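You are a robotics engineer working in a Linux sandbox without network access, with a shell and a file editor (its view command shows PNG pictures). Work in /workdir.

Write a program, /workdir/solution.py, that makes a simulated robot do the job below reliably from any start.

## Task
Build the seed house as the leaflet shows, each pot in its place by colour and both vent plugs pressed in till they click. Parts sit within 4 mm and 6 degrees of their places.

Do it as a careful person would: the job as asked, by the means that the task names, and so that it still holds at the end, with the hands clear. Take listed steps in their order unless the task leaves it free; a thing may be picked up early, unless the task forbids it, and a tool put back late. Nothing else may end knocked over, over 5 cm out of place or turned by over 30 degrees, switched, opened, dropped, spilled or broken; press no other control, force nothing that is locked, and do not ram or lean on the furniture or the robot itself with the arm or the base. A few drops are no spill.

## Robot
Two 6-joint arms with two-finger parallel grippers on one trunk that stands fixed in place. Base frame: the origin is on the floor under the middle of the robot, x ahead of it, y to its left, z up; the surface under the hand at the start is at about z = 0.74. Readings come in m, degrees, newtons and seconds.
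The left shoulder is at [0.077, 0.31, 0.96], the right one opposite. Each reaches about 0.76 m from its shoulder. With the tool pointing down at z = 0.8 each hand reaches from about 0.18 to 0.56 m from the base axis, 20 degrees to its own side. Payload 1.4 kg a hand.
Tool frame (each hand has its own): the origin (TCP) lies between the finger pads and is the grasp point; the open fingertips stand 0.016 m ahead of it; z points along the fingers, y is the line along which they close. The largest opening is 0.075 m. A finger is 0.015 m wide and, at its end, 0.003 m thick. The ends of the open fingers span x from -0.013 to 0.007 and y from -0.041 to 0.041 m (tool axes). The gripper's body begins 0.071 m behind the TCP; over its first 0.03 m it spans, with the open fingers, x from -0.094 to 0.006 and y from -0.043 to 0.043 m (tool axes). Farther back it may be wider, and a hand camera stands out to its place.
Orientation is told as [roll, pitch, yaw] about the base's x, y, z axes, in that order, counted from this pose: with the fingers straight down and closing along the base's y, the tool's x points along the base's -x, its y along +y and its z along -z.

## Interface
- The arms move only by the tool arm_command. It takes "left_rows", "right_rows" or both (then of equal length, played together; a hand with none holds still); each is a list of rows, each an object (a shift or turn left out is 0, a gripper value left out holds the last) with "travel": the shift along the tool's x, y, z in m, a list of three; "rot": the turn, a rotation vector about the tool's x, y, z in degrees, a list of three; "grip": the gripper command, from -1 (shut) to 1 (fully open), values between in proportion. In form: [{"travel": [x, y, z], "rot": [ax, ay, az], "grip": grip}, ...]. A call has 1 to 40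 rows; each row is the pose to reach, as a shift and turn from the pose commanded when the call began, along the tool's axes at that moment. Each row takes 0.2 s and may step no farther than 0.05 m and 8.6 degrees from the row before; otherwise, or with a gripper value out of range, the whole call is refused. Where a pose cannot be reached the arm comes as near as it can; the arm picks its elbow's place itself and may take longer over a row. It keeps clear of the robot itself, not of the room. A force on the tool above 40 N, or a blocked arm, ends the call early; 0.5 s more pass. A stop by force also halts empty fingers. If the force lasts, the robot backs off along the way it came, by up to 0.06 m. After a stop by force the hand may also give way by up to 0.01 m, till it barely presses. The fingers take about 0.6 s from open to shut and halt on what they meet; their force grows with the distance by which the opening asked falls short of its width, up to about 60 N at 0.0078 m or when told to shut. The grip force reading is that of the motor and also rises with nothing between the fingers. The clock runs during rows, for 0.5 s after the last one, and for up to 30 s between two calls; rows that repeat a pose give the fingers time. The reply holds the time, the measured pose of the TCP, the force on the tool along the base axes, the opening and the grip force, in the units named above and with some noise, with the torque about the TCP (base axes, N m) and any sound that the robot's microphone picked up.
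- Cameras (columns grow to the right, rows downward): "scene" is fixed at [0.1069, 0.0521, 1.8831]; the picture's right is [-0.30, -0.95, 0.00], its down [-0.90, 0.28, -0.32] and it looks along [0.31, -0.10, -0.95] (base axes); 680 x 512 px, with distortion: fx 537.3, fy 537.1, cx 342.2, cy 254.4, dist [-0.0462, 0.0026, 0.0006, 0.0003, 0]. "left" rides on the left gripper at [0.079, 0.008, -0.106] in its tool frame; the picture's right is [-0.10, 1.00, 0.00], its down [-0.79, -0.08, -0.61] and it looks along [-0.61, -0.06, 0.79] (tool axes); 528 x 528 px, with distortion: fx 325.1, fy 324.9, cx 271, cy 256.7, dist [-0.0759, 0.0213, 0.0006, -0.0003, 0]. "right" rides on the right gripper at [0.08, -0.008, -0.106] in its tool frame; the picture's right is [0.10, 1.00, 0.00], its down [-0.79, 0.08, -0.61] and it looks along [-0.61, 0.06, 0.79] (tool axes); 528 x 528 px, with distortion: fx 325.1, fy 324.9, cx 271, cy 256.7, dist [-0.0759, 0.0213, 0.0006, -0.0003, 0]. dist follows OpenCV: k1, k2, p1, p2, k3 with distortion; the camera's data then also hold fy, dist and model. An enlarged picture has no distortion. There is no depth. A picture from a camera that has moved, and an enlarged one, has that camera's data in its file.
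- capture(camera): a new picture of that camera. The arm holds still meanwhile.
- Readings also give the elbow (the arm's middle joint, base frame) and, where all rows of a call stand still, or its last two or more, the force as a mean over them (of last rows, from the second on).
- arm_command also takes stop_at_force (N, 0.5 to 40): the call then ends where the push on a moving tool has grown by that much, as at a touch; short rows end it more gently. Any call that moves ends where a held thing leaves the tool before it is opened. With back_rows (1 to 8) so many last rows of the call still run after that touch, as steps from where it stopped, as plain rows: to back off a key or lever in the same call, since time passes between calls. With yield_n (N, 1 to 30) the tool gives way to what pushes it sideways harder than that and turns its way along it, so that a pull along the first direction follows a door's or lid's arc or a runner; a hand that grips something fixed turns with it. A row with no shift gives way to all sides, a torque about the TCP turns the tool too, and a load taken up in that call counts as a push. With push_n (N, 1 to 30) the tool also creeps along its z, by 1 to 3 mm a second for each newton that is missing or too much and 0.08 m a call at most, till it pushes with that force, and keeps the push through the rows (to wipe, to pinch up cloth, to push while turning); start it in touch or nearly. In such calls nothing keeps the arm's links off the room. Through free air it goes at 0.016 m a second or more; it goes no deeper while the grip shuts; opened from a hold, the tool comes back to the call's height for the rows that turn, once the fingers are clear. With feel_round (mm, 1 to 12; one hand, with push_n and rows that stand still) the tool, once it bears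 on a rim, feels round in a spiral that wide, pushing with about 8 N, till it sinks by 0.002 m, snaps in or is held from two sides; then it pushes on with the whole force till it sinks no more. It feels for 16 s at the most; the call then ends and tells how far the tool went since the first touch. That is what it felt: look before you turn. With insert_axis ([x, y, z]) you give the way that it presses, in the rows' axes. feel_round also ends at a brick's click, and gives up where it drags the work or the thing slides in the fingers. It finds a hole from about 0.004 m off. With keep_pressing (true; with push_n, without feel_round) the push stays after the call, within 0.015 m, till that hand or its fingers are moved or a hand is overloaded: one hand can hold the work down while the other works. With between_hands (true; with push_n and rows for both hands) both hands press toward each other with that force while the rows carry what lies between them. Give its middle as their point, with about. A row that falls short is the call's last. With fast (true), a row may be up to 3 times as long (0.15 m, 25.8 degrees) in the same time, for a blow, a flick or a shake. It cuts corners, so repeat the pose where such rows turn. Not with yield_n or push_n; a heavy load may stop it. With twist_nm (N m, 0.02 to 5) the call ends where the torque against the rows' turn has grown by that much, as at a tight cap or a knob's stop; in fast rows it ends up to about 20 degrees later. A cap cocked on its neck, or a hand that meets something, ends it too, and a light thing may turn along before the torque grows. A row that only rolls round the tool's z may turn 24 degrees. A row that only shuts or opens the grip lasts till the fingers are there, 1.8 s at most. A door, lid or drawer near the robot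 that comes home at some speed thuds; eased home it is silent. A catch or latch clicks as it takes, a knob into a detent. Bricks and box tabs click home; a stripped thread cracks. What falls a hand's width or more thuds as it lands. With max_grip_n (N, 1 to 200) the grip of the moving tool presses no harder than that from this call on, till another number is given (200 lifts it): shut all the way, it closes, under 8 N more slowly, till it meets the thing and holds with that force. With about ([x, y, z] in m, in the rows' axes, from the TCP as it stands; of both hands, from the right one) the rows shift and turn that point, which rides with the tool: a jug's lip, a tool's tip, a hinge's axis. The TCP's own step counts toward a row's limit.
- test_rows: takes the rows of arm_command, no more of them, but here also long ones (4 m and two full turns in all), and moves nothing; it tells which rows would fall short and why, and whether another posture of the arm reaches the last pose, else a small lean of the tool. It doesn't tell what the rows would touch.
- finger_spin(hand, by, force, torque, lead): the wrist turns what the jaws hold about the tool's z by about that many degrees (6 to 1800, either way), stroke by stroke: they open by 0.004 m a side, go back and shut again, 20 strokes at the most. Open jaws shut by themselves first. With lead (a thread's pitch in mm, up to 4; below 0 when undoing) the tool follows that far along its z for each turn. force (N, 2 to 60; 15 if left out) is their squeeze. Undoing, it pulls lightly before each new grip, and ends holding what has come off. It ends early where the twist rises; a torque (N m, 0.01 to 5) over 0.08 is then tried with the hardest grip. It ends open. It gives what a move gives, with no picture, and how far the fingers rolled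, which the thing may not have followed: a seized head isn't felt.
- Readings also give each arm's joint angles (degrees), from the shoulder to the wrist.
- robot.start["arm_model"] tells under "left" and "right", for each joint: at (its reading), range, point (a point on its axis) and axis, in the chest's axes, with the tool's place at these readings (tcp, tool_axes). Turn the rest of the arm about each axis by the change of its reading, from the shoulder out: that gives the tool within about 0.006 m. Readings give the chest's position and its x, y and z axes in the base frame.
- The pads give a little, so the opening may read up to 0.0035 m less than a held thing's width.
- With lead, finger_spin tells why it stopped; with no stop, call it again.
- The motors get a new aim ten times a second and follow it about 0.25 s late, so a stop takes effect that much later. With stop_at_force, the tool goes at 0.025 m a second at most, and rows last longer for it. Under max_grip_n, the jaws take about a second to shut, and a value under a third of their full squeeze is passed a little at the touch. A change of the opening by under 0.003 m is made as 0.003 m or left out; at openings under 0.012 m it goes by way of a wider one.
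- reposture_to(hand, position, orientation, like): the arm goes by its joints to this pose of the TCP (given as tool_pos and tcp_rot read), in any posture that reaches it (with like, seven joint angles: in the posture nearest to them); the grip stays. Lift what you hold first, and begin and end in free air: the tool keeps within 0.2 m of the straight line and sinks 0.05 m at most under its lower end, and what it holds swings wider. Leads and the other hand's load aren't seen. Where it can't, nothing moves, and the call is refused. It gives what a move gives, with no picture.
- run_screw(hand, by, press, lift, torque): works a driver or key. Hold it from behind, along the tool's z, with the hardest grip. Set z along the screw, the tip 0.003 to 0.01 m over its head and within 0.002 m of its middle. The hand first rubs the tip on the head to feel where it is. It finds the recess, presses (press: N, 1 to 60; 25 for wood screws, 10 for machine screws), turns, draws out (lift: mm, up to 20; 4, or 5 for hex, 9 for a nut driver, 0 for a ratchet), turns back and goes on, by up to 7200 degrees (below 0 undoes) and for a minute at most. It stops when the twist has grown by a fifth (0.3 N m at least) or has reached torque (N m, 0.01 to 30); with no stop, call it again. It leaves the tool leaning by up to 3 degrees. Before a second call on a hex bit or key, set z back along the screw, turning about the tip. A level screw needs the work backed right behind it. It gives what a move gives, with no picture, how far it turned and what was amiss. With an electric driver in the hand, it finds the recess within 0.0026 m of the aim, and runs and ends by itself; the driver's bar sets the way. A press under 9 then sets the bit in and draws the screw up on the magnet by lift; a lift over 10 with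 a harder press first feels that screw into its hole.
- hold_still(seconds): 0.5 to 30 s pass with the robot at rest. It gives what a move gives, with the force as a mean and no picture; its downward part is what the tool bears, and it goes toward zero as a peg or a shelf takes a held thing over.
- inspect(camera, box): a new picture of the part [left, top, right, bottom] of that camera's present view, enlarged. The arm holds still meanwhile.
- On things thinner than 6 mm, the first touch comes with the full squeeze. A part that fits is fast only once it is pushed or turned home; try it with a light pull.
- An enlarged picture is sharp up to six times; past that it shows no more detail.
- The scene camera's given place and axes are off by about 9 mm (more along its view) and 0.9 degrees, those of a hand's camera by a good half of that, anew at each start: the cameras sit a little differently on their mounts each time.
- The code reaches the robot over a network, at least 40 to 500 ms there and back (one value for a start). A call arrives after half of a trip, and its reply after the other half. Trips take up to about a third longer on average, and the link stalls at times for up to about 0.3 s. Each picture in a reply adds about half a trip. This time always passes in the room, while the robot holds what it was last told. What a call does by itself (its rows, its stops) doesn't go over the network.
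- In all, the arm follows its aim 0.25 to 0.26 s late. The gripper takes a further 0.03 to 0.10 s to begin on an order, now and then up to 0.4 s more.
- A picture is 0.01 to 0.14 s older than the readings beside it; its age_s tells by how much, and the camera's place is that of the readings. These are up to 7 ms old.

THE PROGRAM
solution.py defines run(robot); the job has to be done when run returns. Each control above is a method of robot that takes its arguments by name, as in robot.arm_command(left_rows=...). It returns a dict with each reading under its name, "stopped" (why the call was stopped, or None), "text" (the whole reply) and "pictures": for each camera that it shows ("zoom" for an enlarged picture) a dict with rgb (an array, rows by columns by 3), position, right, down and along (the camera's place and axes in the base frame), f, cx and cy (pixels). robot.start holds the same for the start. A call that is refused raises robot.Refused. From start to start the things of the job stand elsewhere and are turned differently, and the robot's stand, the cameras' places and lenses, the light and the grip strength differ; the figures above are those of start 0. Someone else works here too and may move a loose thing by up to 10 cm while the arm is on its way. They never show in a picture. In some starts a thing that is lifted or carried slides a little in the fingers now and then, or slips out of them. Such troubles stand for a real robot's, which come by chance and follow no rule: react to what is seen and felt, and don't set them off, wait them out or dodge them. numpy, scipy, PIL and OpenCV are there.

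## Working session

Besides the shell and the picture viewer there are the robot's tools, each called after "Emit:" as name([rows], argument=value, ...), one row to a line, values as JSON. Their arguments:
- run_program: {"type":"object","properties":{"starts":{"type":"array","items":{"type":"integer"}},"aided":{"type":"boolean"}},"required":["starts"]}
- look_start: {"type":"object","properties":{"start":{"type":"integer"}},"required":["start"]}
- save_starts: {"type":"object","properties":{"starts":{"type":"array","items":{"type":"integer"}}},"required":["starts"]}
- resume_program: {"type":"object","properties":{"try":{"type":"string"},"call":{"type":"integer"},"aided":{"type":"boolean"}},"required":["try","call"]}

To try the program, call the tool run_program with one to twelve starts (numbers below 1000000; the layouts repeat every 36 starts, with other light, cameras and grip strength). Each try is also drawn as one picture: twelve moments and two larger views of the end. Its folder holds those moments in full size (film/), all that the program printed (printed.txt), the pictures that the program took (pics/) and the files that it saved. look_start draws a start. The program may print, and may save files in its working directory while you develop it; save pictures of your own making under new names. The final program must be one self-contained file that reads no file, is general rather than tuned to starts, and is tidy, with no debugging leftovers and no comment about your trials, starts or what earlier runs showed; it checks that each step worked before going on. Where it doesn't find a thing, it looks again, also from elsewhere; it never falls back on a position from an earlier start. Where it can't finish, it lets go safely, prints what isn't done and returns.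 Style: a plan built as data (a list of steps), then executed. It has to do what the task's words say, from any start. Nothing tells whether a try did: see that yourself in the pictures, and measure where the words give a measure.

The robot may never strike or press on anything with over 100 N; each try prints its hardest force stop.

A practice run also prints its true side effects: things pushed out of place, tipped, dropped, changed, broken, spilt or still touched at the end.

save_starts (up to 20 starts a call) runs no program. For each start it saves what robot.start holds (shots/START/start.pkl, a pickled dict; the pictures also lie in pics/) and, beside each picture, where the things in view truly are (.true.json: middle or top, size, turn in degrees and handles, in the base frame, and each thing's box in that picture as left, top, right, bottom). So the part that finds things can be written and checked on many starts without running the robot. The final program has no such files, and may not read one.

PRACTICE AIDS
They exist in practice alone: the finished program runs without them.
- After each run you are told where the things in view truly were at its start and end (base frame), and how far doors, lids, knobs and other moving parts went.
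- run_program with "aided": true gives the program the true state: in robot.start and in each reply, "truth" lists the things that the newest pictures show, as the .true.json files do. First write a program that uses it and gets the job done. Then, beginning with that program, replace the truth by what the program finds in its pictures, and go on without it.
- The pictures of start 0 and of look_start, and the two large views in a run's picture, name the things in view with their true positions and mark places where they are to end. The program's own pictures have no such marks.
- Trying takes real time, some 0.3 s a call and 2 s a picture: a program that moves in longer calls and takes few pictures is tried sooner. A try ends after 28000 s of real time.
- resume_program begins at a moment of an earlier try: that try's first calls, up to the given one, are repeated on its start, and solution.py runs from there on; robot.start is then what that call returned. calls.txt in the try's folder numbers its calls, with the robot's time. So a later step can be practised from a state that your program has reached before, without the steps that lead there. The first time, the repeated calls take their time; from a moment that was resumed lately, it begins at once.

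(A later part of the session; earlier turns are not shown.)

```bash
cd /workdir && cat src/d_vision.py src/e_arm.py
```

```text
# ---------------------------------------------------------------- pictures and edge fitting

LINEAR_LIGHT = (np.arange(256, dtype=np.float32) / 255) ** 2.2
TINTS = {'green': lambda r, g, b: (g > 0.96 * r + 3) & (g > b + 4 + 0.06 * g),
         'red': lambda r, g, b: (r > 1.9 * g + 15) & (g - b < 0.1 * r),
         'white': lambda r, g, b: np.minimum(r, b) > np.maximum(0.7 * np.maximum(r, g), 60),
         'wood': lambda r, g, b: (r > 1.15 * b) & (g - b > 0.35 * (r - b)) & (r > g)}


class Picture:
    """A picture together with its lens and its camera's pose in the room."""

    def __init__(self, data):
        self.rgb = np.ascontiguousarray(data['rgb'], np.uint8)
        self.size = np.array(self.rgb.shape[1::-1])
        self.focal = np.array([data['f'], data.get('fy', data['f'])])
        self.middle = np.array([data['cx'], data['cy']])
        self.lens = np.array(data.get('dist', np.zeros(5)), float)
        self.pose = shift(*data['position'])
        axes = np.array([data['right'], data['down'], data['along']]).T
        self.pose[:3, :3] = Rotation.from_matrix(axes).as_matrix()
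        self.doubt = np.zeros((6, 6))
        self.blinds = []
        self.maps = {}

    def move(self, correction):
        self.pose, self.blinds = correction @ self.pose, placed(self.blinds, correction)

    def project(self, points):
        """Pixels of points in the room; what the lens cannot see lands far outside."""
        local = apply(inverse(self.pose), points)
        flat = local[..., :2] / np.maximum(local[..., 2:], 1e-6)
        square = (flat ** 2).sum(-1, keepdims=True)
        k1, k2, p1, p2, _ = self.lens
        skew = np.array([p2, p1])
        bent = flat * (1 + k1 * square + k2 * square ** 2 + 2 * (flat @ skew)[..., None])
        return np.where(square < 2.5, (bent + square * skew) * self.focal + self.middle, -1e4)

    def rays(self, pixels):
        matrix = np.diag([*self.focal, 1])
        matrix[:2, 2] = self.middle
        flat = cv2.undistortPoints(np.array(pixels, float).reshape(-1, 1, 2), matrix, self.lens)
        return np.c_[flat[:, 0], np.ones(len(flat))] @ self.pose[:3, :3].T

    def covers(self, pixels, margin=3):
        return ((pixels > margin) & (pixels < self.size - 1 - margin)).all(-1)

    def tint(self, name):
        """A map that is 1 where the picture has this tint, -1 where not, 0 where it cannot tell."""
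        if name not in self.maps:
            colour = cv2.GaussianBlur(self.rgb, (0, 0), 0.8).astype(np.float32).transpose(2, 0, 1)
            hits = cv2.dilate(np.uint8(TINTS[name](*colour)), np.ones((3, 3)))
            pixels = np.stack(np.meshgrid(*[np.arange(4, side, 8) for side in self.size]), -1)
            eye = self.pose[:3, 3]
            blind = hidden(eye, eye + 0.4 * unit(self.rays(pixels)), self.blinds)
            blind = cv2.resize(np.uint8(blind).reshape(pixels.shape[:2]) * 255, self.size)
            self.maps[name] = np.int8(2 * hits - 1.0) * np.pad(blind[1:-1, 1:-1] == 0, 1)
        return self.maps[name]

    def tinted(self, name, points):
        """The values of that map where these points show."""
        cells = np.clip(np.round(self.project(points)), 0, self.size - 1).astype(int)
        return self.tint(name)[cells[..., 1], cells[..., 0]]

    def edge_strength(self, pixels, layers, blur):
        """How strong the edges near these pixels are, in one of eight directions each."""
        scale = max(1, int(blur / 1.4))
        if blur not in self.maps:
            image = self.rgb.astype(np.float32)
            light = image.mean(2, keepdims=True)
            tones = np.dstack([0.8 * (image - light), light]) / np.sqrt(light + 12)
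            tones = cv2.GaussianBlur(tones, (0, 0), max(0.7, blur / 2.5))
            right, down = (cv2.Sobel(tones, -1, i, 1 - i) * max(1, blur / 2.5) for i in (1, 0))
            rr, rd, dd = (right * right).sum(2), (right * down).sum(2), (down * down).sum(2)
            strength, angle = (rr + dd) / (rr + dd + 6), np.arctan2(2 * rd, rr - dd)
            maps = [strength * np.exp(3 * np.cos(angle - np.float32(k * np.pi / 4)) - 3)
                    for k in range(8)]
            maps = np.array([cv2.GaussianBlur(m, (0, 0), blur * 0.8)[::scale, ::scale]
                             for m in maps])
            self.maps[blur] = (maps - 0.7 * maps.mean(0)).astype(np.float16)
        maps = self.maps[blur]
        cells = np.clip(np.round(pixels / scale), 0, np.array(maps.shape[:0:-1]) - 1).astype(int)
        return maps[layers, cells[..., 1], cells[..., 0]] * self.covers(pixels).astype(float)


def sample(image, pixels, method=cv2.INTER_LINEAR):
    pixels = pixels.astype(np.float32)
    return cv2.remap(image, pixels[..., 0], pixels[..., 1], method,
                     borderMode=cv2.BORDER_REPLICATE)


def hidden(eye, points, solids):
    """Which of the points the solids hide from the eye."""
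    result = np.zeros(len(points), bool)
    for solid in solids:
        room = solid[:, 3] - solid[:, :3] @ eye
        rate = (points - eye) @ solid[:, :3].T
        cross = room / np.where(np.abs(rate) < 1e-12, 1e-12, rate)
        enter = np.where(rate < -1e-12, cross, 0).max(1)
        leave = np.where(rate >= -1e-12, cross, 1).min(1)
        result |= (np.maximum(enter, 0) < np.minimum(leave, 1))
    return result


def visible_edges(picture, shape, pose, blinds, margin=3):
    """The edge points that the picture shows, thinned out where they crowd in it."""
    eye = picture.pose[:3, 3]
    edges = shape.seen_edges(apply(inverse(pose), eye))
    edges = edges[picture.covers(picture.project(apply(pose, edges[:, :3])), margin)]
    solids = [*placed(shape.solids, pose, -0.0001), *picture.blinds, *blinds]
    edges = edges[~hidden(eye, apply(pose, edges[:, :3]), solids)]
    cells = np.round(picture.project(apply(pose, edges[:, :3])) / 3)
    return edges[np.diff(cells, axis=0, prepend=-1).any(1)]


def edge_motion(picture, pose, edges):
    """Pixels of edge points, their normals, and how a twist moves them along those."""
    pixels = picture.project(apply(pose, edges[:, :3]))
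    along = unit(picture.project(apply(pose, edges[:, :3] + 1e-5 * edges[:, 3:])) - pixels)
    normals = along[:, ::-1] * [-1, 1]
    moved = picture.project(apply(pose @ twist(1e-6 * np.eye(6)), edges[:, :3]))
    return pixels, normals, 1e6 * ((moved - pixels) * normals).sum(-1).T


def edge_offsets(picture, pixels, normals, reach):
    """How far along its normal each pixel lies from the likeliest edge, and how clear that is."""
    steps = np.arange(-reach - 2, reach + 2.01, 0.5)
    lines = pixels[:, None] + steps[:, None] * normals[:, None]
    beside = normals[:, None, ::-1] * [-1, 1]
    linear = LINEAR_LIGHT[picture.rgb]
    profile = sum(sample(linear, lines + k * beside, cv2.INTER_CUBIC) for k in (-1, 0, 1)) / 3
    change = norm(profile[:, 3:] - profile[:, :-3])
    level = np.maximum(profile[:, 4:-1] + profile[:, 1:-4], 0).mean(2) / 2
    steps = (steps[3:] + steps[:-3])[1:-1] / 2
    before, here, after = change[:, :-2], change[:, 1:-1], change[:, 2:]
    clear = here ** 2 / (here ** 2 + 0.015 * (level + 0.006) ** 1.5)
    clear *= (here >= before) & (here > after)
    rows, peak = np.arange(len(pixels)), np.argmax(clear * np.exp(-(steps / reach) ** 2), 1)
    before, here, after = before[rows, peak], here[rows, peak], after[rows, peak]
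    between = (before - after) / np.minimum(before - 2 * here + after, -1e-6) / 4
    return steps[peak] + np.clip(between, -0.25, 0.25), clear[rows, peak]


@dataclass
class Fit:
    pose: np.ndarray
    information: np.ndarray  # what the edges alone tell about a twist of the pose
    agreement: float         # share of the visible edge points that lie on an edge
    points: int
    good: bool


def search_pose(picture, shape, pose, doubt, blinds, random):
    """Anneals a swarm of poses drawn from the doubt onto the picture's edges."""
    edges = visible_edges(picture, shape, pose, blinds, margin=-20)
    if len(edges) < 12:
        return pose
    edges = edges[random.permutation(len(edges))[:160]]
    _, normals, motion = edge_motion(picture, pose, edges)
    layers = np.round(np.arctan2(normals[:, 1], normals[:, 0]) * 8 / np.pi).astype(int) % 8
    root = np.linalg.cholesky(doubt + 1e-12 * np.eye(6))
    sizes, axes = np.linalg.eigh(root.T @ motion.T @ motion @ root / len(edges))
    root, sizes = root @ axes, np.sqrt(np.maximum(sizes, 1e-6))
    swarm = random.normal(size=(2500 if sizes[-1] > 5 else 600, 6))
    for blur in [blur for blur in (8, 5, 3, 2, 1.3, 1) if blur < max(sizes[-1] / 1.5, 1.5)]:
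        for _ in range(2):
            poses = pose @ twist(swarm @ root.T)
            pixels = picture.project(apply(poses, edges[:, :3]))
            score = picture.edge_strength(pixels, layers, blur).mean(1)
            score = score / max(score.max(), 1e-3) - 0.008 * (swarm ** 2).sum(1)
            if len(shape.green):
                score += 0.3 * picture.tinted('green', apply(poses, shape.green)).mean(1)
            best = swarm[np.argsort(-score)[:40]]
            jitter = random.normal(size=(12, 40, 6)) * np.minimum(0.45 * blur / sizes, 0.4)
            swarm = np.vstack([best, *(best + jitter)])
    return pose @ twist(root @ swarm[0])


def refine_pose(pictures, shape, pose, guess, doubt, blinds):
    """Draws a nearly right pose onto the edges, weighing them against the guess."""
    prior = np.linalg.inv(doubt + 1e-12 * np.eye(6))
    for reach in (3, 3, 2, 2, 1.5, 1.5):
        if reach > 1.5:
            seen = [visible_edges(picture, shape, pose, blinds) for picture in pictures]
        if sum(map(len, seen)) < 12:
            return Fit(guess, np.zeros((6, 6)), 0.0, 0, False)
        rows = []
        for picture, edges in zip(pictures, seen):
            if len(edges):
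                pixels, normals, motion = edge_motion(picture, pose, edges)
                zoom = (picture.focal[0] / pictures[0].focal[0]) ** 0.6
                offsets, clear = edge_offsets(picture, pixels, normals, round(2 * reach * zoom) / 2)
                rows.append(np.c_[motion / zoom, offsets / zoom, clear])
        rows = np.vstack(rows)
        motion, offsets, clear = rows[:, :6], rows[:, 6], rows[:, 7]
        away, step = untwist(inverse(guess) @ pose), np.zeros(6)
        for _ in range(4):
            weights = clear / (1 + ((offsets - motion @ step) / (0.25 * reach)) ** 2) ** 2
            information = motion.T * weights @ motion / 0.7 ** 2
            pull = motion.T @ (weights * offsets) / 0.7 ** 2 - prior @ away
            step = np.linalg.solve(information + prior, pull)
        pose = pose @ twist(step)
    agreement = np.mean((np.abs(offsets - motion @ step) < 0.7) & (clear > 0.4))
    return Fit(pose, information, agreement, len(rows), agreement > (0.32 if shape.plain else 0.42))


def fit_pose(pictures, shape, guess, doubt, blinds=(), tries=4):
    """Fits a shape to pictures taken from one place, searching widely and narrowly in turn."""
    random, fits = np.random.default_rng(0), []
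    for width in [1, 0.1, 1, 0.1][:tries]:
        start = search_pose(pictures[0], shape, guess, width * doubt, blinds, random)
        fits.append(refine_pose(pictures, shape, start, guess, doubt, blinds))
        if fits[-1].agreement > 0.72:
            break
    return max(fits, key=lambda fit: fit.agreement * min(fit.points, 40))


# ---------------------------------------------------------------- one arm: calibration and motion

CAMERA_MOUNT = {'left': twist([0.0794, 0.0078, -0.1063, -0.4965, -0.5476, 1.6028]),
                'right': twist([0.0795, -0.0078, -0.1068, -0.5336, -0.4838, 1.4161])}
# The errors of an arm: joint zeros (6), sag of shoulder and elbow (2), play of the swing joint (1),
# the camera's seat on the hand (6) and the shoulder's place (3).
ERROR_MEAN = np.r_[np.zeros(6), 0.02, 0.19, -0.16, np.zeros(9)]
ERROR_SPREAD = np.r_[0.55, 0.15, 0.2, 2.2, 1.5, 2.6, 0.03, 0.17, 0.05,
                     0.003, 0.003, 0.0056, [0.005] * 3, 0.0012, 0.001, 0.0008]
CAMERA_ERRORS = slice(9, 15)
JOINT_NOISE = np.array([0.06, 0.06, 0.06, 0.08, 0.08, 0.08])


def true_root(side, errors):
    """Where the shoulder seems to be: the tool's place reads true in one posture."""
    posture = np.array([0.6 * SIDE[side], 26.5, 65.3, 88.2, 0, -13.5 * SIDE[side]])
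    right, wrong = forward(np.zeros(3), np.array([posture, posture + errors[:6]]))[:, :3, 3]
    return shoulder(side) + [-0.0026, 0.0015 * SIDE[side], -0.0016] + errors[15:] + right - wrong


def true_joints(errors, read, lead=0.0):
    """Where the joints are when they read so; lead (-1 to 1) is the way the swing last went."""
    joints = read + errors[:6]
    joints[..., 0] += errors[8] * lead
    joints[..., 1:3] += errors[6:8] * (gravity_load(read) - [8.5, 5.2])
    return joints


def stride(first, second):
    """Distance and angle between poses."""
    step = untwist(inverse(first) @ second)
    return norm(step[..., :3]), np.degrees(norm(step[..., 3:]))


class Arm:
    """Moves and looks in true room coordinates, learning its own errors from a landmark."""

    def __init__(self, robot, side):
        self.robot, self.side = robot, side
        self.prior, self.prior_root = ERROR_MEAN.copy(), np.diag(ERROR_SPREAD)
        self.learn(np.zeros(18), np.eye(18))
        self.sightings, self.setbacks = [], []
        self.load, self.in_hand, self.taken_from, self.lead = None, None, None, 0.0
        self.note(robot.start)
        self.aim = self.read.copy()

    def learn(self, values, doubt):
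        """Takes on new errors, given in units of their prior spread."""
        self.errors = self.prior + self.prior_root @ values
        self.error_doubt = self.prior_root @ doubt @ self.prior_root.T
        self.root = true_root(self.side, self.errors)
        self.mount = CAMERA_MOUNT[self.side] @ twist(self.errors[CAMERA_ERRORS])

    def note(self, reply):
        tool = shift(*reply[f'{self.side}_tool_pos'])
        tool[:3, :3] = Rotation.from_euler('xyz', reply[f'{self.side}_tcp_rot'], True).as_matrix()
        self.read = backward(shoulder(self.side), tool @ DOWN)
        self.opening = reply[f'{self.side}_grip_width']
        self.reply = reply

    def tool_at(self, joints):
        return forward(self.root, joints)

    def joints_for(self, tool):
        return backward(self.root, tool)

    @property
    def joints(self):
        return true_joints(self.errors, self.read, self.lead)

    @property
    def tool(self):
        return self.tool_at(self.joints)

    def readings_for(self, joints):
        read = joints - self.errors[:6]
        for _ in range(2):
            read = read + joints - true_joints(self.errors, read)
        return read

    def camera(self, errors, read, lead):
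        tool = forward(true_root(self.side, errors), true_joints(errors, read, lead))
        return tool @ CAMERA_MOUNT[self.side] @ twist(errors[CAMERA_ERRORS])

    def camera_motion(self, read, lead):
        """How the camera's pose changes with each of the errors."""
        pose = self.camera(self.errors, read, lead)
        moved = [self.camera(self.errors + step, read, lead) for step in 1e-5 * np.eye(18)]
        return 1e5 * np.moveaxis(untwist(inverse(pose) @ np.array(moved)), 0, -1)

    def jitter(self):
        """Covariance of the camera's pose that no calibration takes away."""
        poses = self.tool_at(self.joints + np.diag(JOINT_NOISE)) @ self.mount
        steps = untwist(inverse(self.tool @ self.mount) @ poses)
        return steps.T @ steps

    def ignorance(self, joints):
        """How much a landmark seen from these joint angles would tell about the errors."""
        motion = self.camera_motion(joints, 0) / np.array([0.001] * 3 + [0.003] * 3)[:, None]
        return np.linalg.slogdet(np.eye(6) + motion @ self.error_doubt @ motion.swapaxes(-1, -2))[1]

    def look(self, region=None):
        """A picture from the hand, or an enlarged region of it."""
        if region is None:
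            picture = Picture(self.robot.capture(camera=self.side)['pictures'][self.side])
            self.read = backward(shoulder(self.side), picture.pose @ inverse(CAMERA_MOUNT[self.side]))
        else:
            reply = self.robot.inspect(camera=self.side, box=[float(edge) for edge in region])
            picture = Picture(reply['pictures']['zoom'])
        told = forward(shoulder(self.side), self.read) @ CAMERA_MOUNT[self.side]
        picture.pose = self.tool @ self.mount @ inverse(told) @ picture.pose
        motion = self.camera_motion(self.read, self.lead)
        picture.doubt = motion @ self.error_doubt @ motion.T + self.jitter()
        picture.blinds = placed(gripper_solids(self.opening), self.tool, 0.0015)
        return picture

    def solids(self):
        """What of this arm may hide things from the other hand's camera."""
        frames = link_frames(self.root, self.joints)
        return (placed(gripper_solids(self.opening) + WRIST_SOLIDS, frames[-1], 0.003)
                + placed([box((FOREARM + 0.12, 0.08, 0.09), FOREARM / 2, 0, 0.015)], frames[2]))

    def find_fingers(self, picture):
        """Learns how the camera sits on the hand from the open fingers in its picture."""
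        picture.pose, picture.blinds = CAMERA_MOUNT[self.side], []
        carry = adjoint(picture.pose)
        doubt = np.diag(ERROR_SPREAD[CAMERA_ERRORS] ** 2)
        fit = fit_pose([picture], finger_shape(), np.eye(4), carry @ doubt @ carry.T)
        if fit.agreement < 0.6:
            return False
        doubt = np.linalg.inv(carry.T @ fit.information @ carry + np.linalg.inv(doubt))
        doubt += spread(0.0004, 0.0005, 0.1, 0.1)
        self.prior[CAMERA_ERRORS] = untwist(inverse(fit.pose @ picture.pose) @ picture.pose)
        self.prior_root[CAMERA_ERRORS, CAMERA_ERRORS] = np.linalg.cholesky(doubt)
        self.learn(np.zeros(18), np.eye(18))
        return True

    def sight(self, picture, fit):
        """Notes how the landmark was seen."""
        seen = inverse(picture.pose) @ fit.pose
        carry = adjoint(inverse(seen))
        doubt = (np.linalg.inv(fit.information) * 2 + carry @ self.jitter() @ carry.T
                 + spread(0.0001, 0.0003, 0.1, 0.03))
        self.sightings.append((self.read, self.lead, seen, np.linalg.inv(np.linalg.cholesky(doubt))))

    def reset_aim(self):
        """Makes the robot's commanded pose a known one, right where the hand is."""
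        tool = forward(shoulder(self.side), self.read)
        angles = Rotation.from_matrix((tool @ DOWN)[:3, :3]).as_euler('xyz', True)
        self.aim = self.read.copy()
        self.note(self.robot.reposture_to(hand=self.side, position=tool[:3, 3].tolist(),
                                          orientation=angles.tolist()))

    def send(self, aims, opening=None):
        """Plays joint aims as rows, one each 0.2 s."""
        aims = np.vstack([self.aim, aims])
        swing = self.read[0]
        poses = self.tool_at(aims)
        far, angle = stride(poses[:-1], poses[1:])
        pieces = np.ceil(np.maximum(far / 0.047, angle / 8.1) + 1e-9).astype(int)
        aims = np.vstack([np.linspace(a, b, n + 1)[1:] for a, b, n in zip(aims, aims[1:], pieces)])
        grip = {} if opening is None else {'grip': float(np.clip(2 * opening / OPENING - 1, -1, 1))}
        for chunk in np.array_split(aims, (len(aims) + 39) // 40):
            steps = untwist(inverse(self.tool_at(self.aim)) @ self.tool_at(chunk))
            rows = [{'travel': step[:3].tolist(), 'rot': np.degrees(step[3:]).tolist(), **grip}
                    for step in steps]
            self.note(self.robot.arm_command(**{f'{self.side}_rows': rows}))
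            self.aim = chunk[-1]
            cause = self.reply['stopped'] or 'out of reach' * ('out of reach' in self.reply['text'])
            if cause:
                self.reset_aim()
                raise Trouble(f'the {self.side} arm fell short: {cause}')
        if np.abs(aims[:, 0] - swing).max() > 2 * FRICTION_LAG[0]:
            self.lead = np.clip((self.aim[0] - self.read[0]) / 0.15, -1, 1)
        else:
            self.lead = np.clip(self.lead - (self.read[0] - swing) / ERROR_MEAN[8], -1, 1)

    def paced(self, path, speed):
        """Joint angles along a path, one set per row, easing in and out."""
        poses = self.tool_at(path)
        far, angle = stride(poses[:-1], poses[1:])
        cost = np.r_[0, np.cumsum(np.maximum(far, angle * 0.0045) + 1e-9)]
        count = int(cost[-1] / (0.2 * speed)) + 2
        time = np.arange(1, count + 1) / count
        along = cost[-1] * (time - 0.05 * np.sin(2 * np.pi * time))
        return np.stack([np.interp(along, cost, joint) for joint in path.T], 1)

    def leading(self, joints):
        """Aims that run ahead of the wanted joint angles by the lag that friction causes."""
        reads, last = self.readings_for(joints), self.readings_for(self.joints)
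        lead, aims = np.clip((self.aim - self.read) / FRICTION_LAG, -1, 1), []
        for read in reads:
            lead, last = np.clip(lead + (read - last) / 0.12, -1, 1), read
            aims.append(read + lead * (FRICTION_LAG - self.errors[8] * np.eye(6)[0]))
        return np.array(aims)

    def follow(self, paths, speed=0.16, opening=None, rest=1):
        """Runs along joint paths, pausing between them."""
        rows = [self.paced(path, speed) for path in paths]
        joints = np.vstack([part for leg in rows for part in (leg, leg[-1:])] + [rows[-1][-1]] * rest)
        self.send(self.leading(joints), opening)

    def line(self, start, end):
        """Joint path that takes the tool straight from one pose to another."""
        steps = np.linspace(0, 1, 21)[:, None] * untwist(inverse(start) @ end)
        return self.joints_for(start @ twist(steps))

    def slide_to(self, tool, speed=0.06):
        self.follow([self.line(self.tool, tool)], speed, rest=2)

    def set_fingers(self, opening):
        self.send([self.aim] * 2, opening)

    def holds(self):
        return 0.35 * self.load.kind.width < self.opening < self.load.kind.opening - 0.012


def calibrate(arms, landmark):
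    """Refits the arms' errors to all their sightings of a thing on the table; returns its pose."""
    data = [[np.array(column) for column in zip(*arm.sightings)] for arm in arms]

    def stands(values):
        return standing(*(values[-3:] * [0.01, 0.01, 1]))

    def misfit(values):
        rows = [values[:-3]]
        for arm, own, (read, lead, seen, weight) in zip(arms, values[:-3].reshape(-1, 18), data):
            poses = arm.camera(arm.prior + arm.prior_root @ own, read, lead) @ seen
            off = (weight @ untwist(inverse(stands(values)) @ poses)[..., None])[..., 0]
            rows.append((off / (1 + norm(off)[:, None] ** 2 / 30) ** 0.3).ravel())
        return np.concatenate(rows)

    start = np.r_[np.zeros(18 * len(arms)), landmark[:2, 3] / 0.01, heading(landmark)]
    result = least_squares(misfit, start, method='lm', max_nfev=25 * len(start))
    doubt = np.linalg.inv(result.jac.T @ result.jac)
    for index, arm in enumerate(arms):
        own = slice(18 * index, 18 * index + 18)
        arm.learn(result.x[own], doubt[own, own])
    return stands(result.x)
```

```bash
cd /workdir && cat src/f_world.py
```

```text
# ---------------------------------------------------------------- kinds of parts, and the table

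@dataclass
class Block:
    """A box, with rounded upright edges, that the arms keep away from."""
    size: tuple
    z: float = 0.0
    rounding: float = 0.0

    def distance(self, points):
        beyond = np.abs(points - [0, 0, self.z + self.size[2] / 2]) - np.array(self.size) / 2
        x, y, z = beyond[..., 0] + self.rounding, beyond[..., 1] + self.rounding, beyond[..., 2]
        flat = np.hypot(np.maximum(x, 0), np.maximum(y, 0)) + np.minimum(np.maximum(x, y), 0)
        flat -= self.rounding
        return np.hypot(np.maximum(flat, 0), np.maximum(z, 0)) + np.minimum(np.maximum(flat, z), 0)

    def balls(self):
        if self.rounding:
            points = np.vstack([circle(self.rounding, z=self.z + z, count=10)
                                for z in (0, self.size[2])])
        else:
            points = np.vstack([box_edges(self.size, 0.022, z=self.z)[:, :3]] + [
                rectangle(*self.size[:2], z=self.z + z) for z in (0, self.size[2])])
        return np.c_[points[:, :3], np.zeros(len(points))]


@dataclass(eq=False)
class Kind:
    name: str
    shape: Shape
    blocks: list
    turns: int = 1        # it looks the same after a full turn divided by this
    width: float = 0.0    # the least between fingers that hold it
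    opening: float = 0.0  # of the fingers that come to it or leave it
    depth: float = 0.0    # how far it sinks into its place
    play: tuple = ()      # how closely it is lined up for that: along, across (m), yaw (degrees)
    grips: np.ndarray = field(default_factory=lambda: np.zeros((0, 4, 4)))

    @property
    def round(self):
        return self.turns > 4

    def doubt(self, covariance):
        """The covariance without a turn that would not show."""
        kept = [1, 1, 1, 1, 1, not self.round]
        return covariance * np.outer(kept, kept)

    def alike(self, pose):
        """All poses in which the part would look as it does in this one."""
        return pose @ turn('z', np.arange(self.turns) * 360 / self.turns)

    def balls(self):
        return np.vstack([block.balls() for block in self.blocks])

    def gripped_at(self, points, leans, yaw=0):
        """Adds the grips at these points, leaning along the fingers' faces, that fit the part."""
        grips = np.array([shift(*point) @ turn('z', yaw) @ turn('y', -lean) @ DOWN
                          for point in points for lean in leans])
        balls = hand_balls(self.opening)
        room = np.min([block.distance(apply(grips, balls[:, :3])) - balls[:, 3]
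                       for block in self.blocks], (0, 2))
        self.grips = np.concatenate([self.grips, grips[room > 0.0015]])
        return self


def pane_kind(name, length):
    offsets = np.linspace(-1, 1, 9) * (length / 2 - 0.025)
    kind = Kind(name, pane_shape(length), [Block((length, PANE_THICKNESS, PANE_HEIGHT))], 2,
                PANE_THICKNESS, 0.022, 0.1017, (0.002, 0.0007, 0.05 / length))
    return kind.gripped_at([(x, 0, PANE_HEIGHT - 0.012) for x in offsets], range(-30, 56, 5))


def fixture(name, size):
    return Kind(name, Shape(box_edges(size, 0.007), [box(size)]), [Block(size)])


def zone(name, size):
    """A space to keep out of, which hides nothing."""
    return Kind(name, Shape(np.zeros((0, 6)), []), [Block(size)])


UNSEEN, FAR_SIDE = zone('unseen', (0.8, 1.8, 0.16)), zone('far side', (0.4, 1.8, 0.3))
BASE = Kind('base', base_shape(), [Block(BASE_SIZE)], 2, 0.028, 0.046)
BASE.grips = np.array([web @ turn('y', -lean) @ DOWN for lean in range(0, 41, 5) for web in (
    standing(0, 0, 0, 0.033), standing(0.032, 0.032, 90, 0.033), standing(-0.032, -0.032, 90, 0.033))])
POT = Kind('pot', pot_shape(), [Block((0.044, 0.044, 0.046), 0, 0.022)], 24, 0.042, 0.062, 0.018,
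           (0.002, 0.002, 90)).gripped_at([(0, 0, 0.042)], range(-30, 61, 5))
POST = Kind('post', post_shape(), [Block(POST_SIZE)], 4, 0.0195, 0.040, 0.0223, (0.001, 0.001, 1.5)
            ).gripped_at([(0, 0, 0.105)], range(-20, 51, 5))
LONG_PANE, SHORT_PANE = pane_kind('long pane', 0.198), pane_kind('short pane', 0.138)
ROOF = Kind('roof', roof_shape(), [Block(ROOF_SIZE), Block(HANDLE_SIZE, ROOF_SIZE[2])], 2, 0.0136,
            0.072, 0.008, (0.001, 0.001, 0.4))
ROOF.gripped_at([(0, 0, 0.0315)], range(-20, 51, 5)).gripped_at([(0, 0, 0.0315)], range(0, 51, 5), 90)
PLUG = Kind('plug', plug_shape(), [Block((0.036, 0.036, 0.009), 0, 0.018),
                                   Block((0.022, 0.022, 0.016), 0.009, 0.011)], 24, 0.021, 0.040,
            0.006, (0.001, 0.001, 90)).gripped_at([(0, 0, 0.028)], range(-10, 21, 5)
                                                  ).gripped_at([(-0.006, 0, 0.0265)], range(25, 56, 5))
ON_TABLE = spread(0.003, 0.0007, 0.3, 1.5)
FROM_AFAR = spread(0.006, 0.001, 0.5, 3)


@dataclass(eq=False)
class Thing:
    kind: Kind
    pose: np.ndarray
    hue: float = 0.0
    colour: str = ''
    built_in: bool = False
    clicked: bool = False
    lost: bool = False

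    def __str__(self):
        return f'{self.colour} {self.kind.name}'.strip()

    def missing(self):
        """Notes that the thing has to be looked for, and gives the trouble to raise."""
        self.lost = True
        return Trouble(f'the {self} is not where it was')

    def distance(self, points):
        local = apply(inverse(self.pose), points)
        return np.min([block.distance(local) for block in self.kind.blocks], 0)


PARKED = np.array([40, -5, 108, 65, 0, 0])


def arm_balls(arm, joints, opening, carried=None):
    """Middles and radii of balls over the arm, the hand and what it carries."""
    frames = link_frames(arm.root, joints)
    hand = hand_balls(opening) if carried is None else np.vstack([hand_balls(opening), carried])
    fore = [(x, 0, ELBOW_RISE) for x in np.linspace(0.03, FOREARM + 0.01, 7)] + [(0, 0, 0)]
    middles = np.concatenate([apply(frames[-1], hand[:, :3]), apply(frames[2], fore),
                              apply(frames[3], [(0.03, 0, 0), (0.07, 0, 0.03)]),
                              apply(frames[1], [(0, 0, z) for z in (0, 0.07, 0.14, 0.2)])], -2)
    return middles, np.r_[hand[:, 3], [0.042] * 14]


def joint_line(first, second):
    count = int(np.abs(second - first) @ [0.5, 0.5, 0.4, 0.3, 0.3, 0.15] / 1.2) + 3
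    return np.linspace(first, second, count)


def lifted(arm, joints, height, stray=0.0):
    """Joint angles with the hand higher up, drawn in where it would not reach."""
    pose = shift(z=height) @ arm.tool_at(joints)
    inward = unit((arm.root - pose[:3, 3]) * [1, 1, 0])
    options = arm.joints_for(shift(*np.outer(inward, [0, 0.03, 0.06, 0.1])) @ pose)
    return np.clip(options[np.argmax(options[:, 2] > 30)] + stray, JOINT_LOW + 5, JOINT_HIGH - 5)


def simple_ways(arm, start, goal):
    """Corners of ways that go straight, or up and over."""
    yield [start, goal]
    for height in (0.04, 0.08, 0.13, 0.19):
        up, middle, over = (lifted(arm, q, height) for q in (start, (start + goal) / 2, goal))
        for between in ([up], [over], [middle], [up, over]):
            yield [start, *between, goal]


def grown_ways(arm, start, goal, safe, random, effort):
    """Corners of ways found by growing safe chains of moves from both ends till they can be joined."""
    trees = [[start]], [[goal]]
    for tree in itertools.islice(itertools.cycle(trees), effort):
        moves = tree[random.integers(len(tree))]
        stray = random.normal(size=6) * random.uniform(0, 10)
        corner = lifted(arm, moves[-1], random.uniform(0, 0.09), stray)
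        if len(moves) < 5 and safe(moves[-1], corner):
            tree.append([*moves, corner])
            if safe(trees[0][-1][-1], trees[1][-1][-1]):
                corners = trees[0][-1] + trees[1][-1][::-1]
                for index in range(len(corners) - 2, 0, -1):
                    if safe(corners[index - 1], corners[index + 1]):
                        del corners[index]
                yield corners


class World:
    """What is known about the things on the table, and how to move the arms among them."""

    def __init__(self, robot):
        self.robot = robot
        self.arms = {side: Arm(robot, side) for side in SIDE}
        self.things = [Thing(fixture('platform', (0.286, 0.886, 0.088)), shift(0.025, 0, 0.8)),
                       Thing(fixture('mast', (0.08, 0.08, 0.7)), shift(-0.04, 0, 0.88))]
        self.things += [Thing(UNSEEN, standing(0.55, 0.1)), Thing(FAR_SIDE, standing(0.78, 0.1))]
        self.base, self.table = None, None
        self.random = np.random.default_rng(0)

    def all(self, kind):
        return [thing for thing in self.things if thing.kind is kind]

    def with_only(self, things):
        """A world to plan in that has these things in it."""
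        world = copy.copy(self)
        world.things = things
        return world

    def other(self, arm):
        return self.arms['left' if arm.side == 'right' else 'right']

    def loaded_arm(self):
        return next((arm for arm in self.arms.values() if arm.load), None)

    def resting(self, but=()):
        held = [arm.load for arm in self.arms.values()]
        return [thing for thing in self.things if thing not in held and thing not in but]

    def carried_balls(self, arm):
        if arm.load is not None:
            balls = arm.load.kind.balls()
            return np.c_[apply(arm.in_hand, balls[:, :3]), balls[:, 3]]

    def gaps(self, arm, joints, opening, carried=None, but=()):
        """By joint angles, the arm's distances to the table, its own upper part and each thing."""
        middles, radii = arm_balls(arm, joints, opening, carried)
        hand = np.flatnonzero(radii[:-14])
        folded = norm(middles[:, hand, None] - middles[:, None, -4:]) - radii[hand, None] - 0.058
        gaps = [(middles[..., 2] - radii).min(1) - TABLE, folded.min((1, 2))]
        for thing in self.resting(but):
            near = np.flatnonzero((thing.distance(middles[:, ::6]) - radii[::6]).min(1) < 0.11)
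            gaps.append(np.full(len(joints), 0.06))
            gaps[-1][near] = (thing.distance(middles[near]) - radii).min(1)
        return np.minimum(gaps, 0.06)

    def clearance(self, arm, joints, opening, carried=None):
        return np.minimum(self.gaps(arm, joints, opening, carried).min(0),
                          self.arms_gap(arm, joints, self.other(arm).joints))

    def arms_gap(self, arm, joints, their_joints):
        """Distance to the other arm, less a margin for the fingers and for both arms' errors."""
        ours, radii = arm_balls(arm, joints, OPENING)
        theirs, sizes = arm_balls(self.other(arm), their_joints, OPENING)
        gaps = norm(ours[:, radii > 0, None] - theirs[sizes > 0]) - sizes[sizes > 0]
        return (gaps - radii[radii > 0, None]).min((1, 2)) - 0.035

    def route(self, arm, goal, opening, effort=900):
        """Straight joint paths that lead to the goal and keep clear of everything, or None."""
        start, carried = arm.joints, self.carried_balls(arm)
        ends = self.clearance(arm, np.array([start, goal]), opening, carried)

        def safe(first, second):
            path = joint_line(first, second)
            tips = arm.tool_at(path)[:, :3, 3]
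            wanted = np.min([end + 0.15 * norm(tips - arm.tool_at(joints)[:3, 3]) - 0.003
                             for end, joints in zip(ends, (start, goal))], 0)
            return all((self.clearance(arm, path[offset::4], opening, carried)
                        > np.minimum(wanted, 0.022)[offset::4]).all()
                       for offset in range(min(4, len(path))))

        for corners in itertools.chain(simple_ways(arm, start, goal),
                                       grown_ways(arm, start, goal, safe, self.random, effort)):
            if all(map(safe, corners, corners[1:])):
                return list(map(joint_line, corners, corners[1:]))
        return None

    def travel(self, arm, goal, opening=None):
        """Takes the arm to these joint angles through free air."""
        legs = self.route(arm, goal, max(opening or 0, arm.opening))
        if not legs:
            raise Trouble(f'the {arm.side} arm finds no free way')
        arm.follow(legs, opening=opening, rest=2)

    def park(self, arm):
        """Takes the arm out of the other's way."""
        goal = PARKED * [SIDE[arm.side], 1, 1, 1, 1, 1]
        if np.abs(arm.joints - goal).max() > 8:
            self.travel(arm, goal)

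    def blinds(self, but):
        """Solids of all things but some."""
        return [solid for thing in self.things if thing not in but
                for solid in placed(thing.kind.shape.solids, thing.pose, 0.001)]

    def look(self, arm, close_ups=()):
        """A picture from the hand, followed by enlargements around groups of points."""
        pictures = [arm.look()]
        for points in close_ups:
            pixels = pictures[0].project(points)
            half = np.clip(np.ptp(pixels, axis=0).max() / 2 + 12, 48, 200)
            middle = np.clip((pixels.min(0) + pixels.max(0)) / 2, half, pictures[0].size - 1 - half)
            pictures.append(arm.look([*middle - half, *middle + half]))
        other = self.other(arm)
        for picture in pictures:
            picture.blinds += other.solids()
        for holder in (arm, other):
            if holder.load:
                holder.load.pose = holder.tool @ holder.in_hand
        return pictures

    def measure(self, thing, pictures, doubt, tries=4):
        """Fits a thing where it is believed to be, allowing for the camera's own error."""
        carry = adjoint(inverse(thing.pose) @ pictures[0].pose)
        doubt = thing.kind.doubt(doubt + carry @ pictures[0].doubt @ carry.T)
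        return fit_pose(pictures, thing.kind.shape, thing.pose, doubt, self.blinds([thing]), tries)

    def register(self, pictures, doubt):
        """Corrects the pictures' pose by the base, which is taken to be where it is believed."""
        fit = self.measure(self.base, pictures, doubt)
        if not fit.good:
            raise self.base.missing()
        carry = adjoint(inverse(pictures[0].pose) @ self.base.pose)
        doubt = carry @ np.linalg.inv(fit.information + 1e4 * np.eye(6)) @ carry.T
        for picture in pictures:
            picture.move(self.base.pose @ inverse(fit.pose))
            picture.doubt = doubt

    def move_house(self, pose):
        """Notes a new place of the base and of all that is built on it."""
        change = standing(*pose[:2, 3], heading(pose)) @ inverse(self.base.pose)
        for thing in self.things:
            if thing is self.base or thing.built_in:
                thing.pose = change @ thing.pose

    def viewpoints(self, arm, points, near, far):
        """Joint angles from which the camera has most of the points above its fingers, and what share."""
        around, down, spin, sideways, upward, distance = self.random.uniform(
            [0, 5, 0, -15, -30, near], [360, 70, 360, 15, -5, far], (20000, 6)).T
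        cameras = (shift(*points.mean(0)) @ turn('z', around) @ turn('y', 180 + down)
                   @ shift(z=-distance) @ turn('z', spin) @ turn('x', upward) @ turn('y', sideways))
        local = apply(inverse(cameras), points)
        right, below = local[..., 0] / local[..., 2], local[..., 1] / local[..., 2]
        framed = ((np.abs(right) < 0.68) & (below > -0.68) & (below < 0.5 * np.abs(right) - 0.16)).mean(1)
        joints = arm.joints_for(cameras @ inverse(arm.mount))
        usable = (framed > 0.6) & (joint_room(arm.readings_for(joints)) > 8)
        return joints[usable], framed[usable]

    def go_to_see(self, arm, points, but=(), liking=None, near=0.2, far=0.5, their_path=()):
        """Takes the hand's camera to where it sees the points well, clear of the other arm's path.

        The liking scores joint angles together with the directions in which they look.
        """
        joints, framed = self.viewpoints(arm, points, near, far)
        eyes = (arm.tool_at(joints) @ arm.mount)[:, :3, 3]
        towards = points.mean(0) - eyes
        score = 14 * framed - 10 * norm(towards) - np.abs(joints - arm.joints).max(1, initial=0) / 100
        score += liking(joints, unit(towards)) if liking else 0
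        order = []
        for batch in np.array_split(np.argsort(-score), len(score) // 200 + 1):
            if len(order) < 60:
                batch = batch[self.clearance(arm, joints[batch], arm.opening) > 0.025]
                for theirs in their_path:
                    batch = batch[self.arms_gap(arm, joints[batch], theirs) > 0.01]
                order += list(batch)
        blinds = self.blinds(but) + self.other(arm).solids()
        order = sorted(order[:60], key=lambda i: 8 * hidden(eyes[i], points, blinds).mean() - score[i])
        for index in order[:8]:
            legs = self.route(arm, joints[index], arm.opening, effort=150)
            if legs:
                return arm.follow(legs, rest=2)
        raise Trouble(f'the {arm.side} arm finds no place to look from')
```

```bash
cd /workdir && cat src/g_survey.py
```

```text
# ---------------------------------------------------------------- finding the things

def lattice(xs, ys, zs):
    return np.array(list(itertools.product(xs, ys, zs)), float)


def frame_points(length, width, z, step):
    return outline(rectangle(length, width, z=z), step)[:, :3]


def ring(radius, z):
    return circle(radius, z=z, count=12)[:, :3]


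def pane_marks(kind):
    end, top = kind.blocks[0].size[0] / 2, PANE_HEIGHT - 0.002
    return ('green', lattice(np.linspace(0.008 - end, end - 0.008, 8), [0], [top]),
            np.vstack([lattice([-end - 0.014, end + 0.014], [0], [top]),
                       lattice([0], [-0.018, 0.018], [top])]))


RACK, HOLDER = fixture('rack', (0.11, 0.17, 0.024)), fixture('holder', (0.2, 0.05, 0.026))
LEAFLET = Kind('leaflet', Shape(outline(rectangle(0.297, 0.42), 0.01),
                                [box((0.295, 0.418, 0.001), z=-0.001)]),
               [Block((0.297, 0.42, 0.15), -0.15)])
# For each kind a tint, points that show it and points around that do not.
MARKS = {
    BASE: ('green', lattice(np.linspace(-0.113, 0.113, 6), np.linspace(-0.083, 0.083, 4), [0.028]),
           frame_points(0.29, 0.23, 0.028, 0.06)),
    ROOF: ('green', np.vstack([frame_points(0.222, 0.155, 0.012, 0.04),
                               lattice([-0.04, 0, 0.04], [0], [0.012])]),
           np.vstack([frame_points(0.27, 0.21, 0.012, 0.06),
                      lattice(np.linspace(-0.08, 0.08, 5), [-0.045, 0.045], [0.012])])),
    POT: ('green', ring(0.007, 0.046), ring(0.024, 0.046)),
    PLUG: ('red', ring(0.009, 0.012), ring(0.03, 0.012)),
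    POST: ('white', np.vstack([lattice([-0.005, 0.005], [-0.005, 0.005], [0.124]), [(0, 0, 0.07)]]),
           lattice([0], [-0.026, 0.026], [0.124])),
    LONG_PANE: pane_marks(LONG_PANE), SHORT_PANE: pane_marks(SHORT_PANE),
    LEAFLET: ('white', frame_points(0.277, 0.4, 0, 0.07), frame_points(0.33, 0.45, 0, 0.07))}


@dataclass(eq=False)
class Group:
    """Parts that stand on the table together."""
    parts: list       # of kinds and their poses
    yaws: range       # to try
    agreement: float  # of its edges with a picture, from which on it counts as seen
    count: int = 1

    def missing(self, world):
        return self.count - len(world.all(self.parts[0][0]))


GROUPS = {group.parts[0][0]: group for group in [
    Group([(BASE, shift())], range(0, 180, 4), 0.55),
    Group([(LEAFLET, shift(z=0.129) @ turn('y', -60))], range(-40, 41, 3), 0.55),
    Group([(ROOF, shift())], range(0, 180, 4), 0.55),
    Group([(RACK, shift())] + [(kind, shift(0, 0.036 * i - 0.054, 0.006)) for i, kind in enumerate(
        [LONG_PANE, LONG_PANE, SHORT_PANE, SHORT_PANE])], range(0, 360, 3), 0.55),
    Group([(HOLDER, shift())] + [(POST, shift(0.052 * i - 0.078, 0, 0.006)) for i in range(4)],
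          range(0, 180, 3), 0.55),
    Group([(POT, shift())], range(1), 0.6, 6),
    Group([(PLUG, shift())], range(1), 0.5, 2)]}
HUES = {'orange': 23, 'yellow': 46, 'blue': -140}
SURVEY_SPOTS = {'left': [(0.3, 0.25), (0.6, 0.2), (0.6, 0.48), (0.35, 0.52)],
                'right': [(0.3, 0), (0.58, -0.05), (0.42, -0.2), (0.48, -0.4), (0.28, -0.36)]}
AROUND = [(0, 0), (-0.06, 0.08), (0.06, -0.08), (-0.06, -0.08), (0.06, 0.08)]
CELL, RIM = 0.004, 68
CELLS = np.stack(np.meshgrid(np.arange(0.14 - RIM * CELL, 0.86 + RIM * CELL, CELL),
                             np.arange(-0.6 - RIM * CELL, 0.74 + RIM * CELL, CELL),
                             [TABLE], indexing='ij'), -1)[:, :, 0]


def top_view(pictures, tint, height):
    """How much the pictures speak for this tint at a height over each cell of the table."""
    view = np.zeros(CELLS.shape[:2], np.float32)
    for picture in pictures:
        towards = CELLS + [0, 0, height] - picture.pose[:3, 3]
        weight = np.clip(2 * towards[..., 2] ** 2 / (towards ** 2).sum(-1) - 0.5, 0, 1)
        steep = weight > 0
        view[steep] += weight[steep] * picture.tinted(tint, CELLS[steep] + [0, 0, height])
    return view


def candidates(pictures, group):
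    """Poses on the table at which the tints fit a group, the best first."""
    points, keys, weights = zip(*[
        (point, (MARKS[kind][0], round(point[2], 3)), sign / len(marks) / len(group.parts))
        for kind, place in group.parts if kind in MARKS
        for sign, marks in zip((1, -1), MARKS[kind][1:]) for point in apply(place, marks)])
    views = {key: top_view(pictures, *key) for key in set(keys)}
    rows, columns = np.array(CELLS.shape[:2]) - 2 * RIM
    best, best_yaw = np.zeros((2, rows, columns), np.float32)
    for yaw in group.yaws:
        cells = np.round(apply(turn('z', yaw), points)[:, :2] / CELL).astype(int) + RIM
        score = sum(weight * views[key][i:i + rows, j:j + columns]
                    for key, weight, (i, j) in zip(keys, weights, np.clip(cells, 0, 2 * RIM)))
        score = cv2.GaussianBlur(score, (0, 0), 0.8)
        best, best_yaw = np.maximum(best, score), np.where(score > best, yaw, best_yaw)
    peaks = np.argwhere((best > 0.2) & (best == cv2.dilate(best, np.ones((9, 9)))))
    return [standing(*CELLS[i + RIM, j + RIM, :2], best_yaw[i, j])
            for i, j in sorted(peaks, key=lambda peak: -best[tuple(peak)])]


def best_views(world, pictures, thing):
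    """Fits of a thing in the three pictures that show most of it from nearest by."""
    points, blinds = apply(thing.pose, thing.kind.shape.edges[:, :3]), world.blinds([thing])

    def shown(picture):
        eye = picture.pose[:3, 3]
        share = np.mean(picture.covers(picture.project(points))
                        & ~hidden(eye, points, picture.blinds + blinds))
        return (share > 0.45) * share ** 2 / norm(eye - thing.pose[:3, 3])

    for picture in sorted(filter(shown, pictures), key=shown, reverse=True)[:3]:
        yield picture, world.measure(thing, [picture], spread(0.004, 0.001, 0.3, 2), tries=1)


def sightings(world, pictures, group, near=None):
    """Poses at which the pictures show a group where nothing is known to be."""
    kind, misses = group.parts[0][0], 0
    if not kind.round:
        kind = Kind('group', joined([(part.shape, place) for part, place in group.parts
                                     if part in MARKS]), [])
    guesses = [guess for guess in candidates(pictures, group)
               if near is None or norm((guess - near)[:2, 3]) < 0.13 + 0.02 * len(pictures)]
    for guess in guesses[:60]:
        known = [thing for thing in world.resting() if len(thing.kind.shape.edges)]
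        if misses > 24 or any(thing.distance(guess[:3, 3] + [0, 0, 0.01]) < 0.015 for thing in known):
            continue
        for _, fit in best_views(world, pictures, Thing(kind, guess)):
            if fit.agreement > group.agreement:
                yield standing(*fit.pose[:2, 3], heading(fit.pose))
                break
            misses += 1


def detect(world, pictures, group):
    """Adds to the world what the pictures show of a group; tells whether that is all of it."""
    for pose in itertools.islice(sightings(world, pictures, group), group.missing(world)):
        world.things += [Thing(kind, pose @ place) for kind, place in group.parts]
    return not group.missing(world)


def hue(picture, pose):
    """The hue in degrees of a pot's rim and wall."""
    wall = [(0.0211, 0.0462), (0.0222, 0.043), (0.0222, 0.039), (0.0202, 0.028), (0.019, 0.02)]
    points = apply(pose, np.vstack([circle(radius, z=z)[:, :3] for radius, z in wall]))
    points = points[~hidden(picture.pose[:3, 3], points, placed(POT.shape.solids, pose))]
    red, green, blue = np.median(sample(picture.rgb, picture.project(points)[None])[0], 0)
    return np.degrees(np.arctan2(np.sqrt(3) * (green - blue), 2 * red - green - blue))


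def name_colours(world):
    """Gives each colour to the two pots whose hues fit it best."""
    pots, names = world.all(POT), 2 * list(HUES)
    misfit = [[-np.cos(np.radians(pot.hue - HUES[name])) for name in names] for pot in pots]
    for index, name in zip(*linear_sum_assignment(misfit)):
        pots[index].colour = names[name]


def look_at(world, arm, x, y):
    """A picture of the table around a spot, from well above."""
    def liking(joints, towards):
        return 25 * (arm.tool_at(joints) @ arm.mount)[:, 2, 3] - 4 * towards[:, 2]

    world.park(world.other(arm))
    world.go_to_see(arm, apply(standing(x, y), rectangle(0.16, 0.16)), liking=liking,
                    near=0.27, far=0.6)
    return world.look(arm)[0]


def looks_at(world, arm, spots):
    """Pictures of those spots that the hand can get to see."""
    for x, y in spots:
        with contextlib.suppress(Trouble):
            yield look_at(world, arm, x, y)


def wake(world):
    """Learns how each camera sits on its hand, trying other backgrounds if need be."""
    for arm in world.arms.values():
        arm.reset_aim()
        for _ in range(6):
            if arm.find_fingers(arm.look()):
                break
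            world.travel(arm, arm.joints - [6 * SIDE[arm.side], 0, 0, 5, 0, 0])
        else:
            raise Trouble(f'the {arm.side} camera does not show the fingers')


def find_base(world):
    for arm in reversed(world.arms.values()):
        for picture in looks_at(world, arm, np.add((0.42, 0.03), AROUND)):
            if detect(world, [picture], GROUPS[BASE]):
                world.base = world.all(BASE)[0]
                return
    raise Trouble('the base is not to be found')


def sight_base(world, arm):
    """Looks at the base from where the arm's errors are least known, and refits them."""
    base = world.base
    points = apply(base.pose, rectangle(0.22, 0.16, z=BASE_SIZE[2]))
    for _ in range(4):
        world.go_to_see(arm, points, [base], near=0.2, far=0.42,
                        liking=lambda joints, towards: arm.ignorance(joints) - 3 * towards[:, 2])
        pictures = world.look(arm)
        fit = world.measure(base, pictures, spread(0.008, 0.002, 0.3, 2))
        if fit.agreement > 0.6:
            arm.sight(pictures[0], fit)
            base.pose = calibrate([arm for arm in world.arms.values() if arm.sightings], fit.pose)
            return
    raise base.missing()


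def learn_errors(world):
    for arm in world.arms.values():
        arm.sightings = []
    for arm in reversed(world.arms.values()):
        world.park(world.other(arm))
        for _ in range(6):
            sight_base(world, arm)


def table_extent(world, pictures):
    """Two corners of what is surely table: as far as things stand and, in front, as wood shows."""
    points = np.vstack([apply(thing.pose, thing.kind.balls()[:, :3])[:, :2] for thing in world.things
                        if thing.kind in GROUPS and thing.kind is not LEAFLET])
    low, high = points.min(0), points.max(0)
    wood = top_view(pictures, 'wood', 0)[:, np.abs(CELLS[0, :, 1]) < 0.22]
    votes = (wood > 0).sum(1) - 2 * (wood < 0).sum(1) - 5
    rows = np.flatnonzero(np.abs(CELLS[:, 0, 0] - low[0] + 0.05) < 0.052)[::-1]
    low[0] = CELLS[rows[np.argmax(np.cumsum(votes[rows]))], 0, 0]
    return low, high


def find_parts(world):
    """Looks the table over, from other places each time, till all things are found."""
    pictures = []
    for offset in AROUND[:4]:
        for side, spots in SURVEY_SPOTS.items():
            pictures += looks_at(world, world.arms[side], np.add(spots, offset))
        if all([detect(world, pictures, group) for group in GROUPS.values()]):
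            break
    missing = [kind.name for kind, group in GROUPS.items() if group.missing(world)]
    if missing:
        raise Trouble('not found: ' + ', '.join(missing))
    for pot in world.all(POT):
        picture, fit = max(best_views(world, pictures, pot), key=lambda view: view[1].agreement)
        pot.hue = hue(picture, fit.pose)
    name_colours(world)
    world.table = table_extent(world, pictures)
    world.things = [thing for thing in world.things if thing.kind not in (UNSEEN, FAR_SIDE)]


def read_label(world):
    """Turns the base's frame so that the side with the bright label is that of its -y."""
    base = world.base
    face = lattice(np.linspace(-0.11, 0.11, 45), [-BASE_SIZE[1] / 2 - 0.001], [0.009, 0.014, 0.019])
    views = [(arm, pose) for arm in world.arms.values() for pose in BASE.alike(base.pose)]
    views.sort(key=lambda view: unit(view[0].root - view[1][:3, 3]) @ view[1][:3, 1])
    for arm, pose in 2 * views:
        with contextlib.suppress(Trouble):
            world.park(world.other(arm))
            world.go_to_see(arm, apply(pose, np.vstack([face[::7], face[::7] + [0, 0.1, 0.02]])), [base],
                            lambda _, towards, inward=pose[:3, 1]: 8 * np.minimum(towards @ inward, 0.7))
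            picture = world.look(arm)[0]
            world.register([picture], ON_TABLE)
            points, eye = apply(pose, face), picture.pose[:3, 3]
            shown = ~hidden(eye, points, picture.blinds + world.blinds([base]))
            red = sample(picture.rgb, picture.project(points)[None])[0, :, 0] + 15.0
            middle, ends = shown & (np.abs(face[:, 0]) < 0.04), shown & (np.abs(face[:, 0]) > 0.06)
            if min(middle.sum(), ends.sum()) > 15 and unit(pose[:3, 3] - eye) @ pose[:3, 1] > 0.3:
                contrast = np.percentile(red[middle], 70) / np.percentile(red[ends], 70)
                if abs(contrast - 2) > 0.4:
                    base.pose = pose @ turn('z', 180 * (contrast < 2))
                    return
    raise Trouble("the base's label is not to be seen")


def find_again(world, thing):
    """Looks for a thing where it was last known and around there, from one place after another."""
    kind, last = thing.kind, thing.pose
    movers = [other for other in world.things if other is thing or other.built_in and kind is BASE]
    parts = [(other.kind, inverse(last) @ other.pose) for other in movers]
    group = Group(parts, range(1) if kind.round else range(0, 360, 4), 0.6)
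    arms = sorted(world.arms.values(),
                  key=lambda arm: norm(arm.root - last[:3, 3]) + 0.3 * (arm.load is not None))
    pictures = []
    for arm in arms:
        for picture in looks_at(world, arm, last[:2, 3] + AROUND):
            pictures.append(picture)
            fit = world.measure(thing, [picture], FROM_AFAR)
            pose = fit.pose if fit.agreement > 0.6 and fit.points > 30 else None
            if pose is None and (kind.round or kind in (BASE, ROOF)):
                pose = next(sightings(world.with_only(world.resting(movers)), pictures, group, last), None)
            if pose is not None:
                pose = min(kind.alike(pose), key=lambda turned: stride(last, turned)[1])
                for other, (_, place) in zip(movers, parts):
                    other.pose = pose @ place
                thing.lost = False
                return
    raise Trouble(f'the {thing} is not to be found')
```

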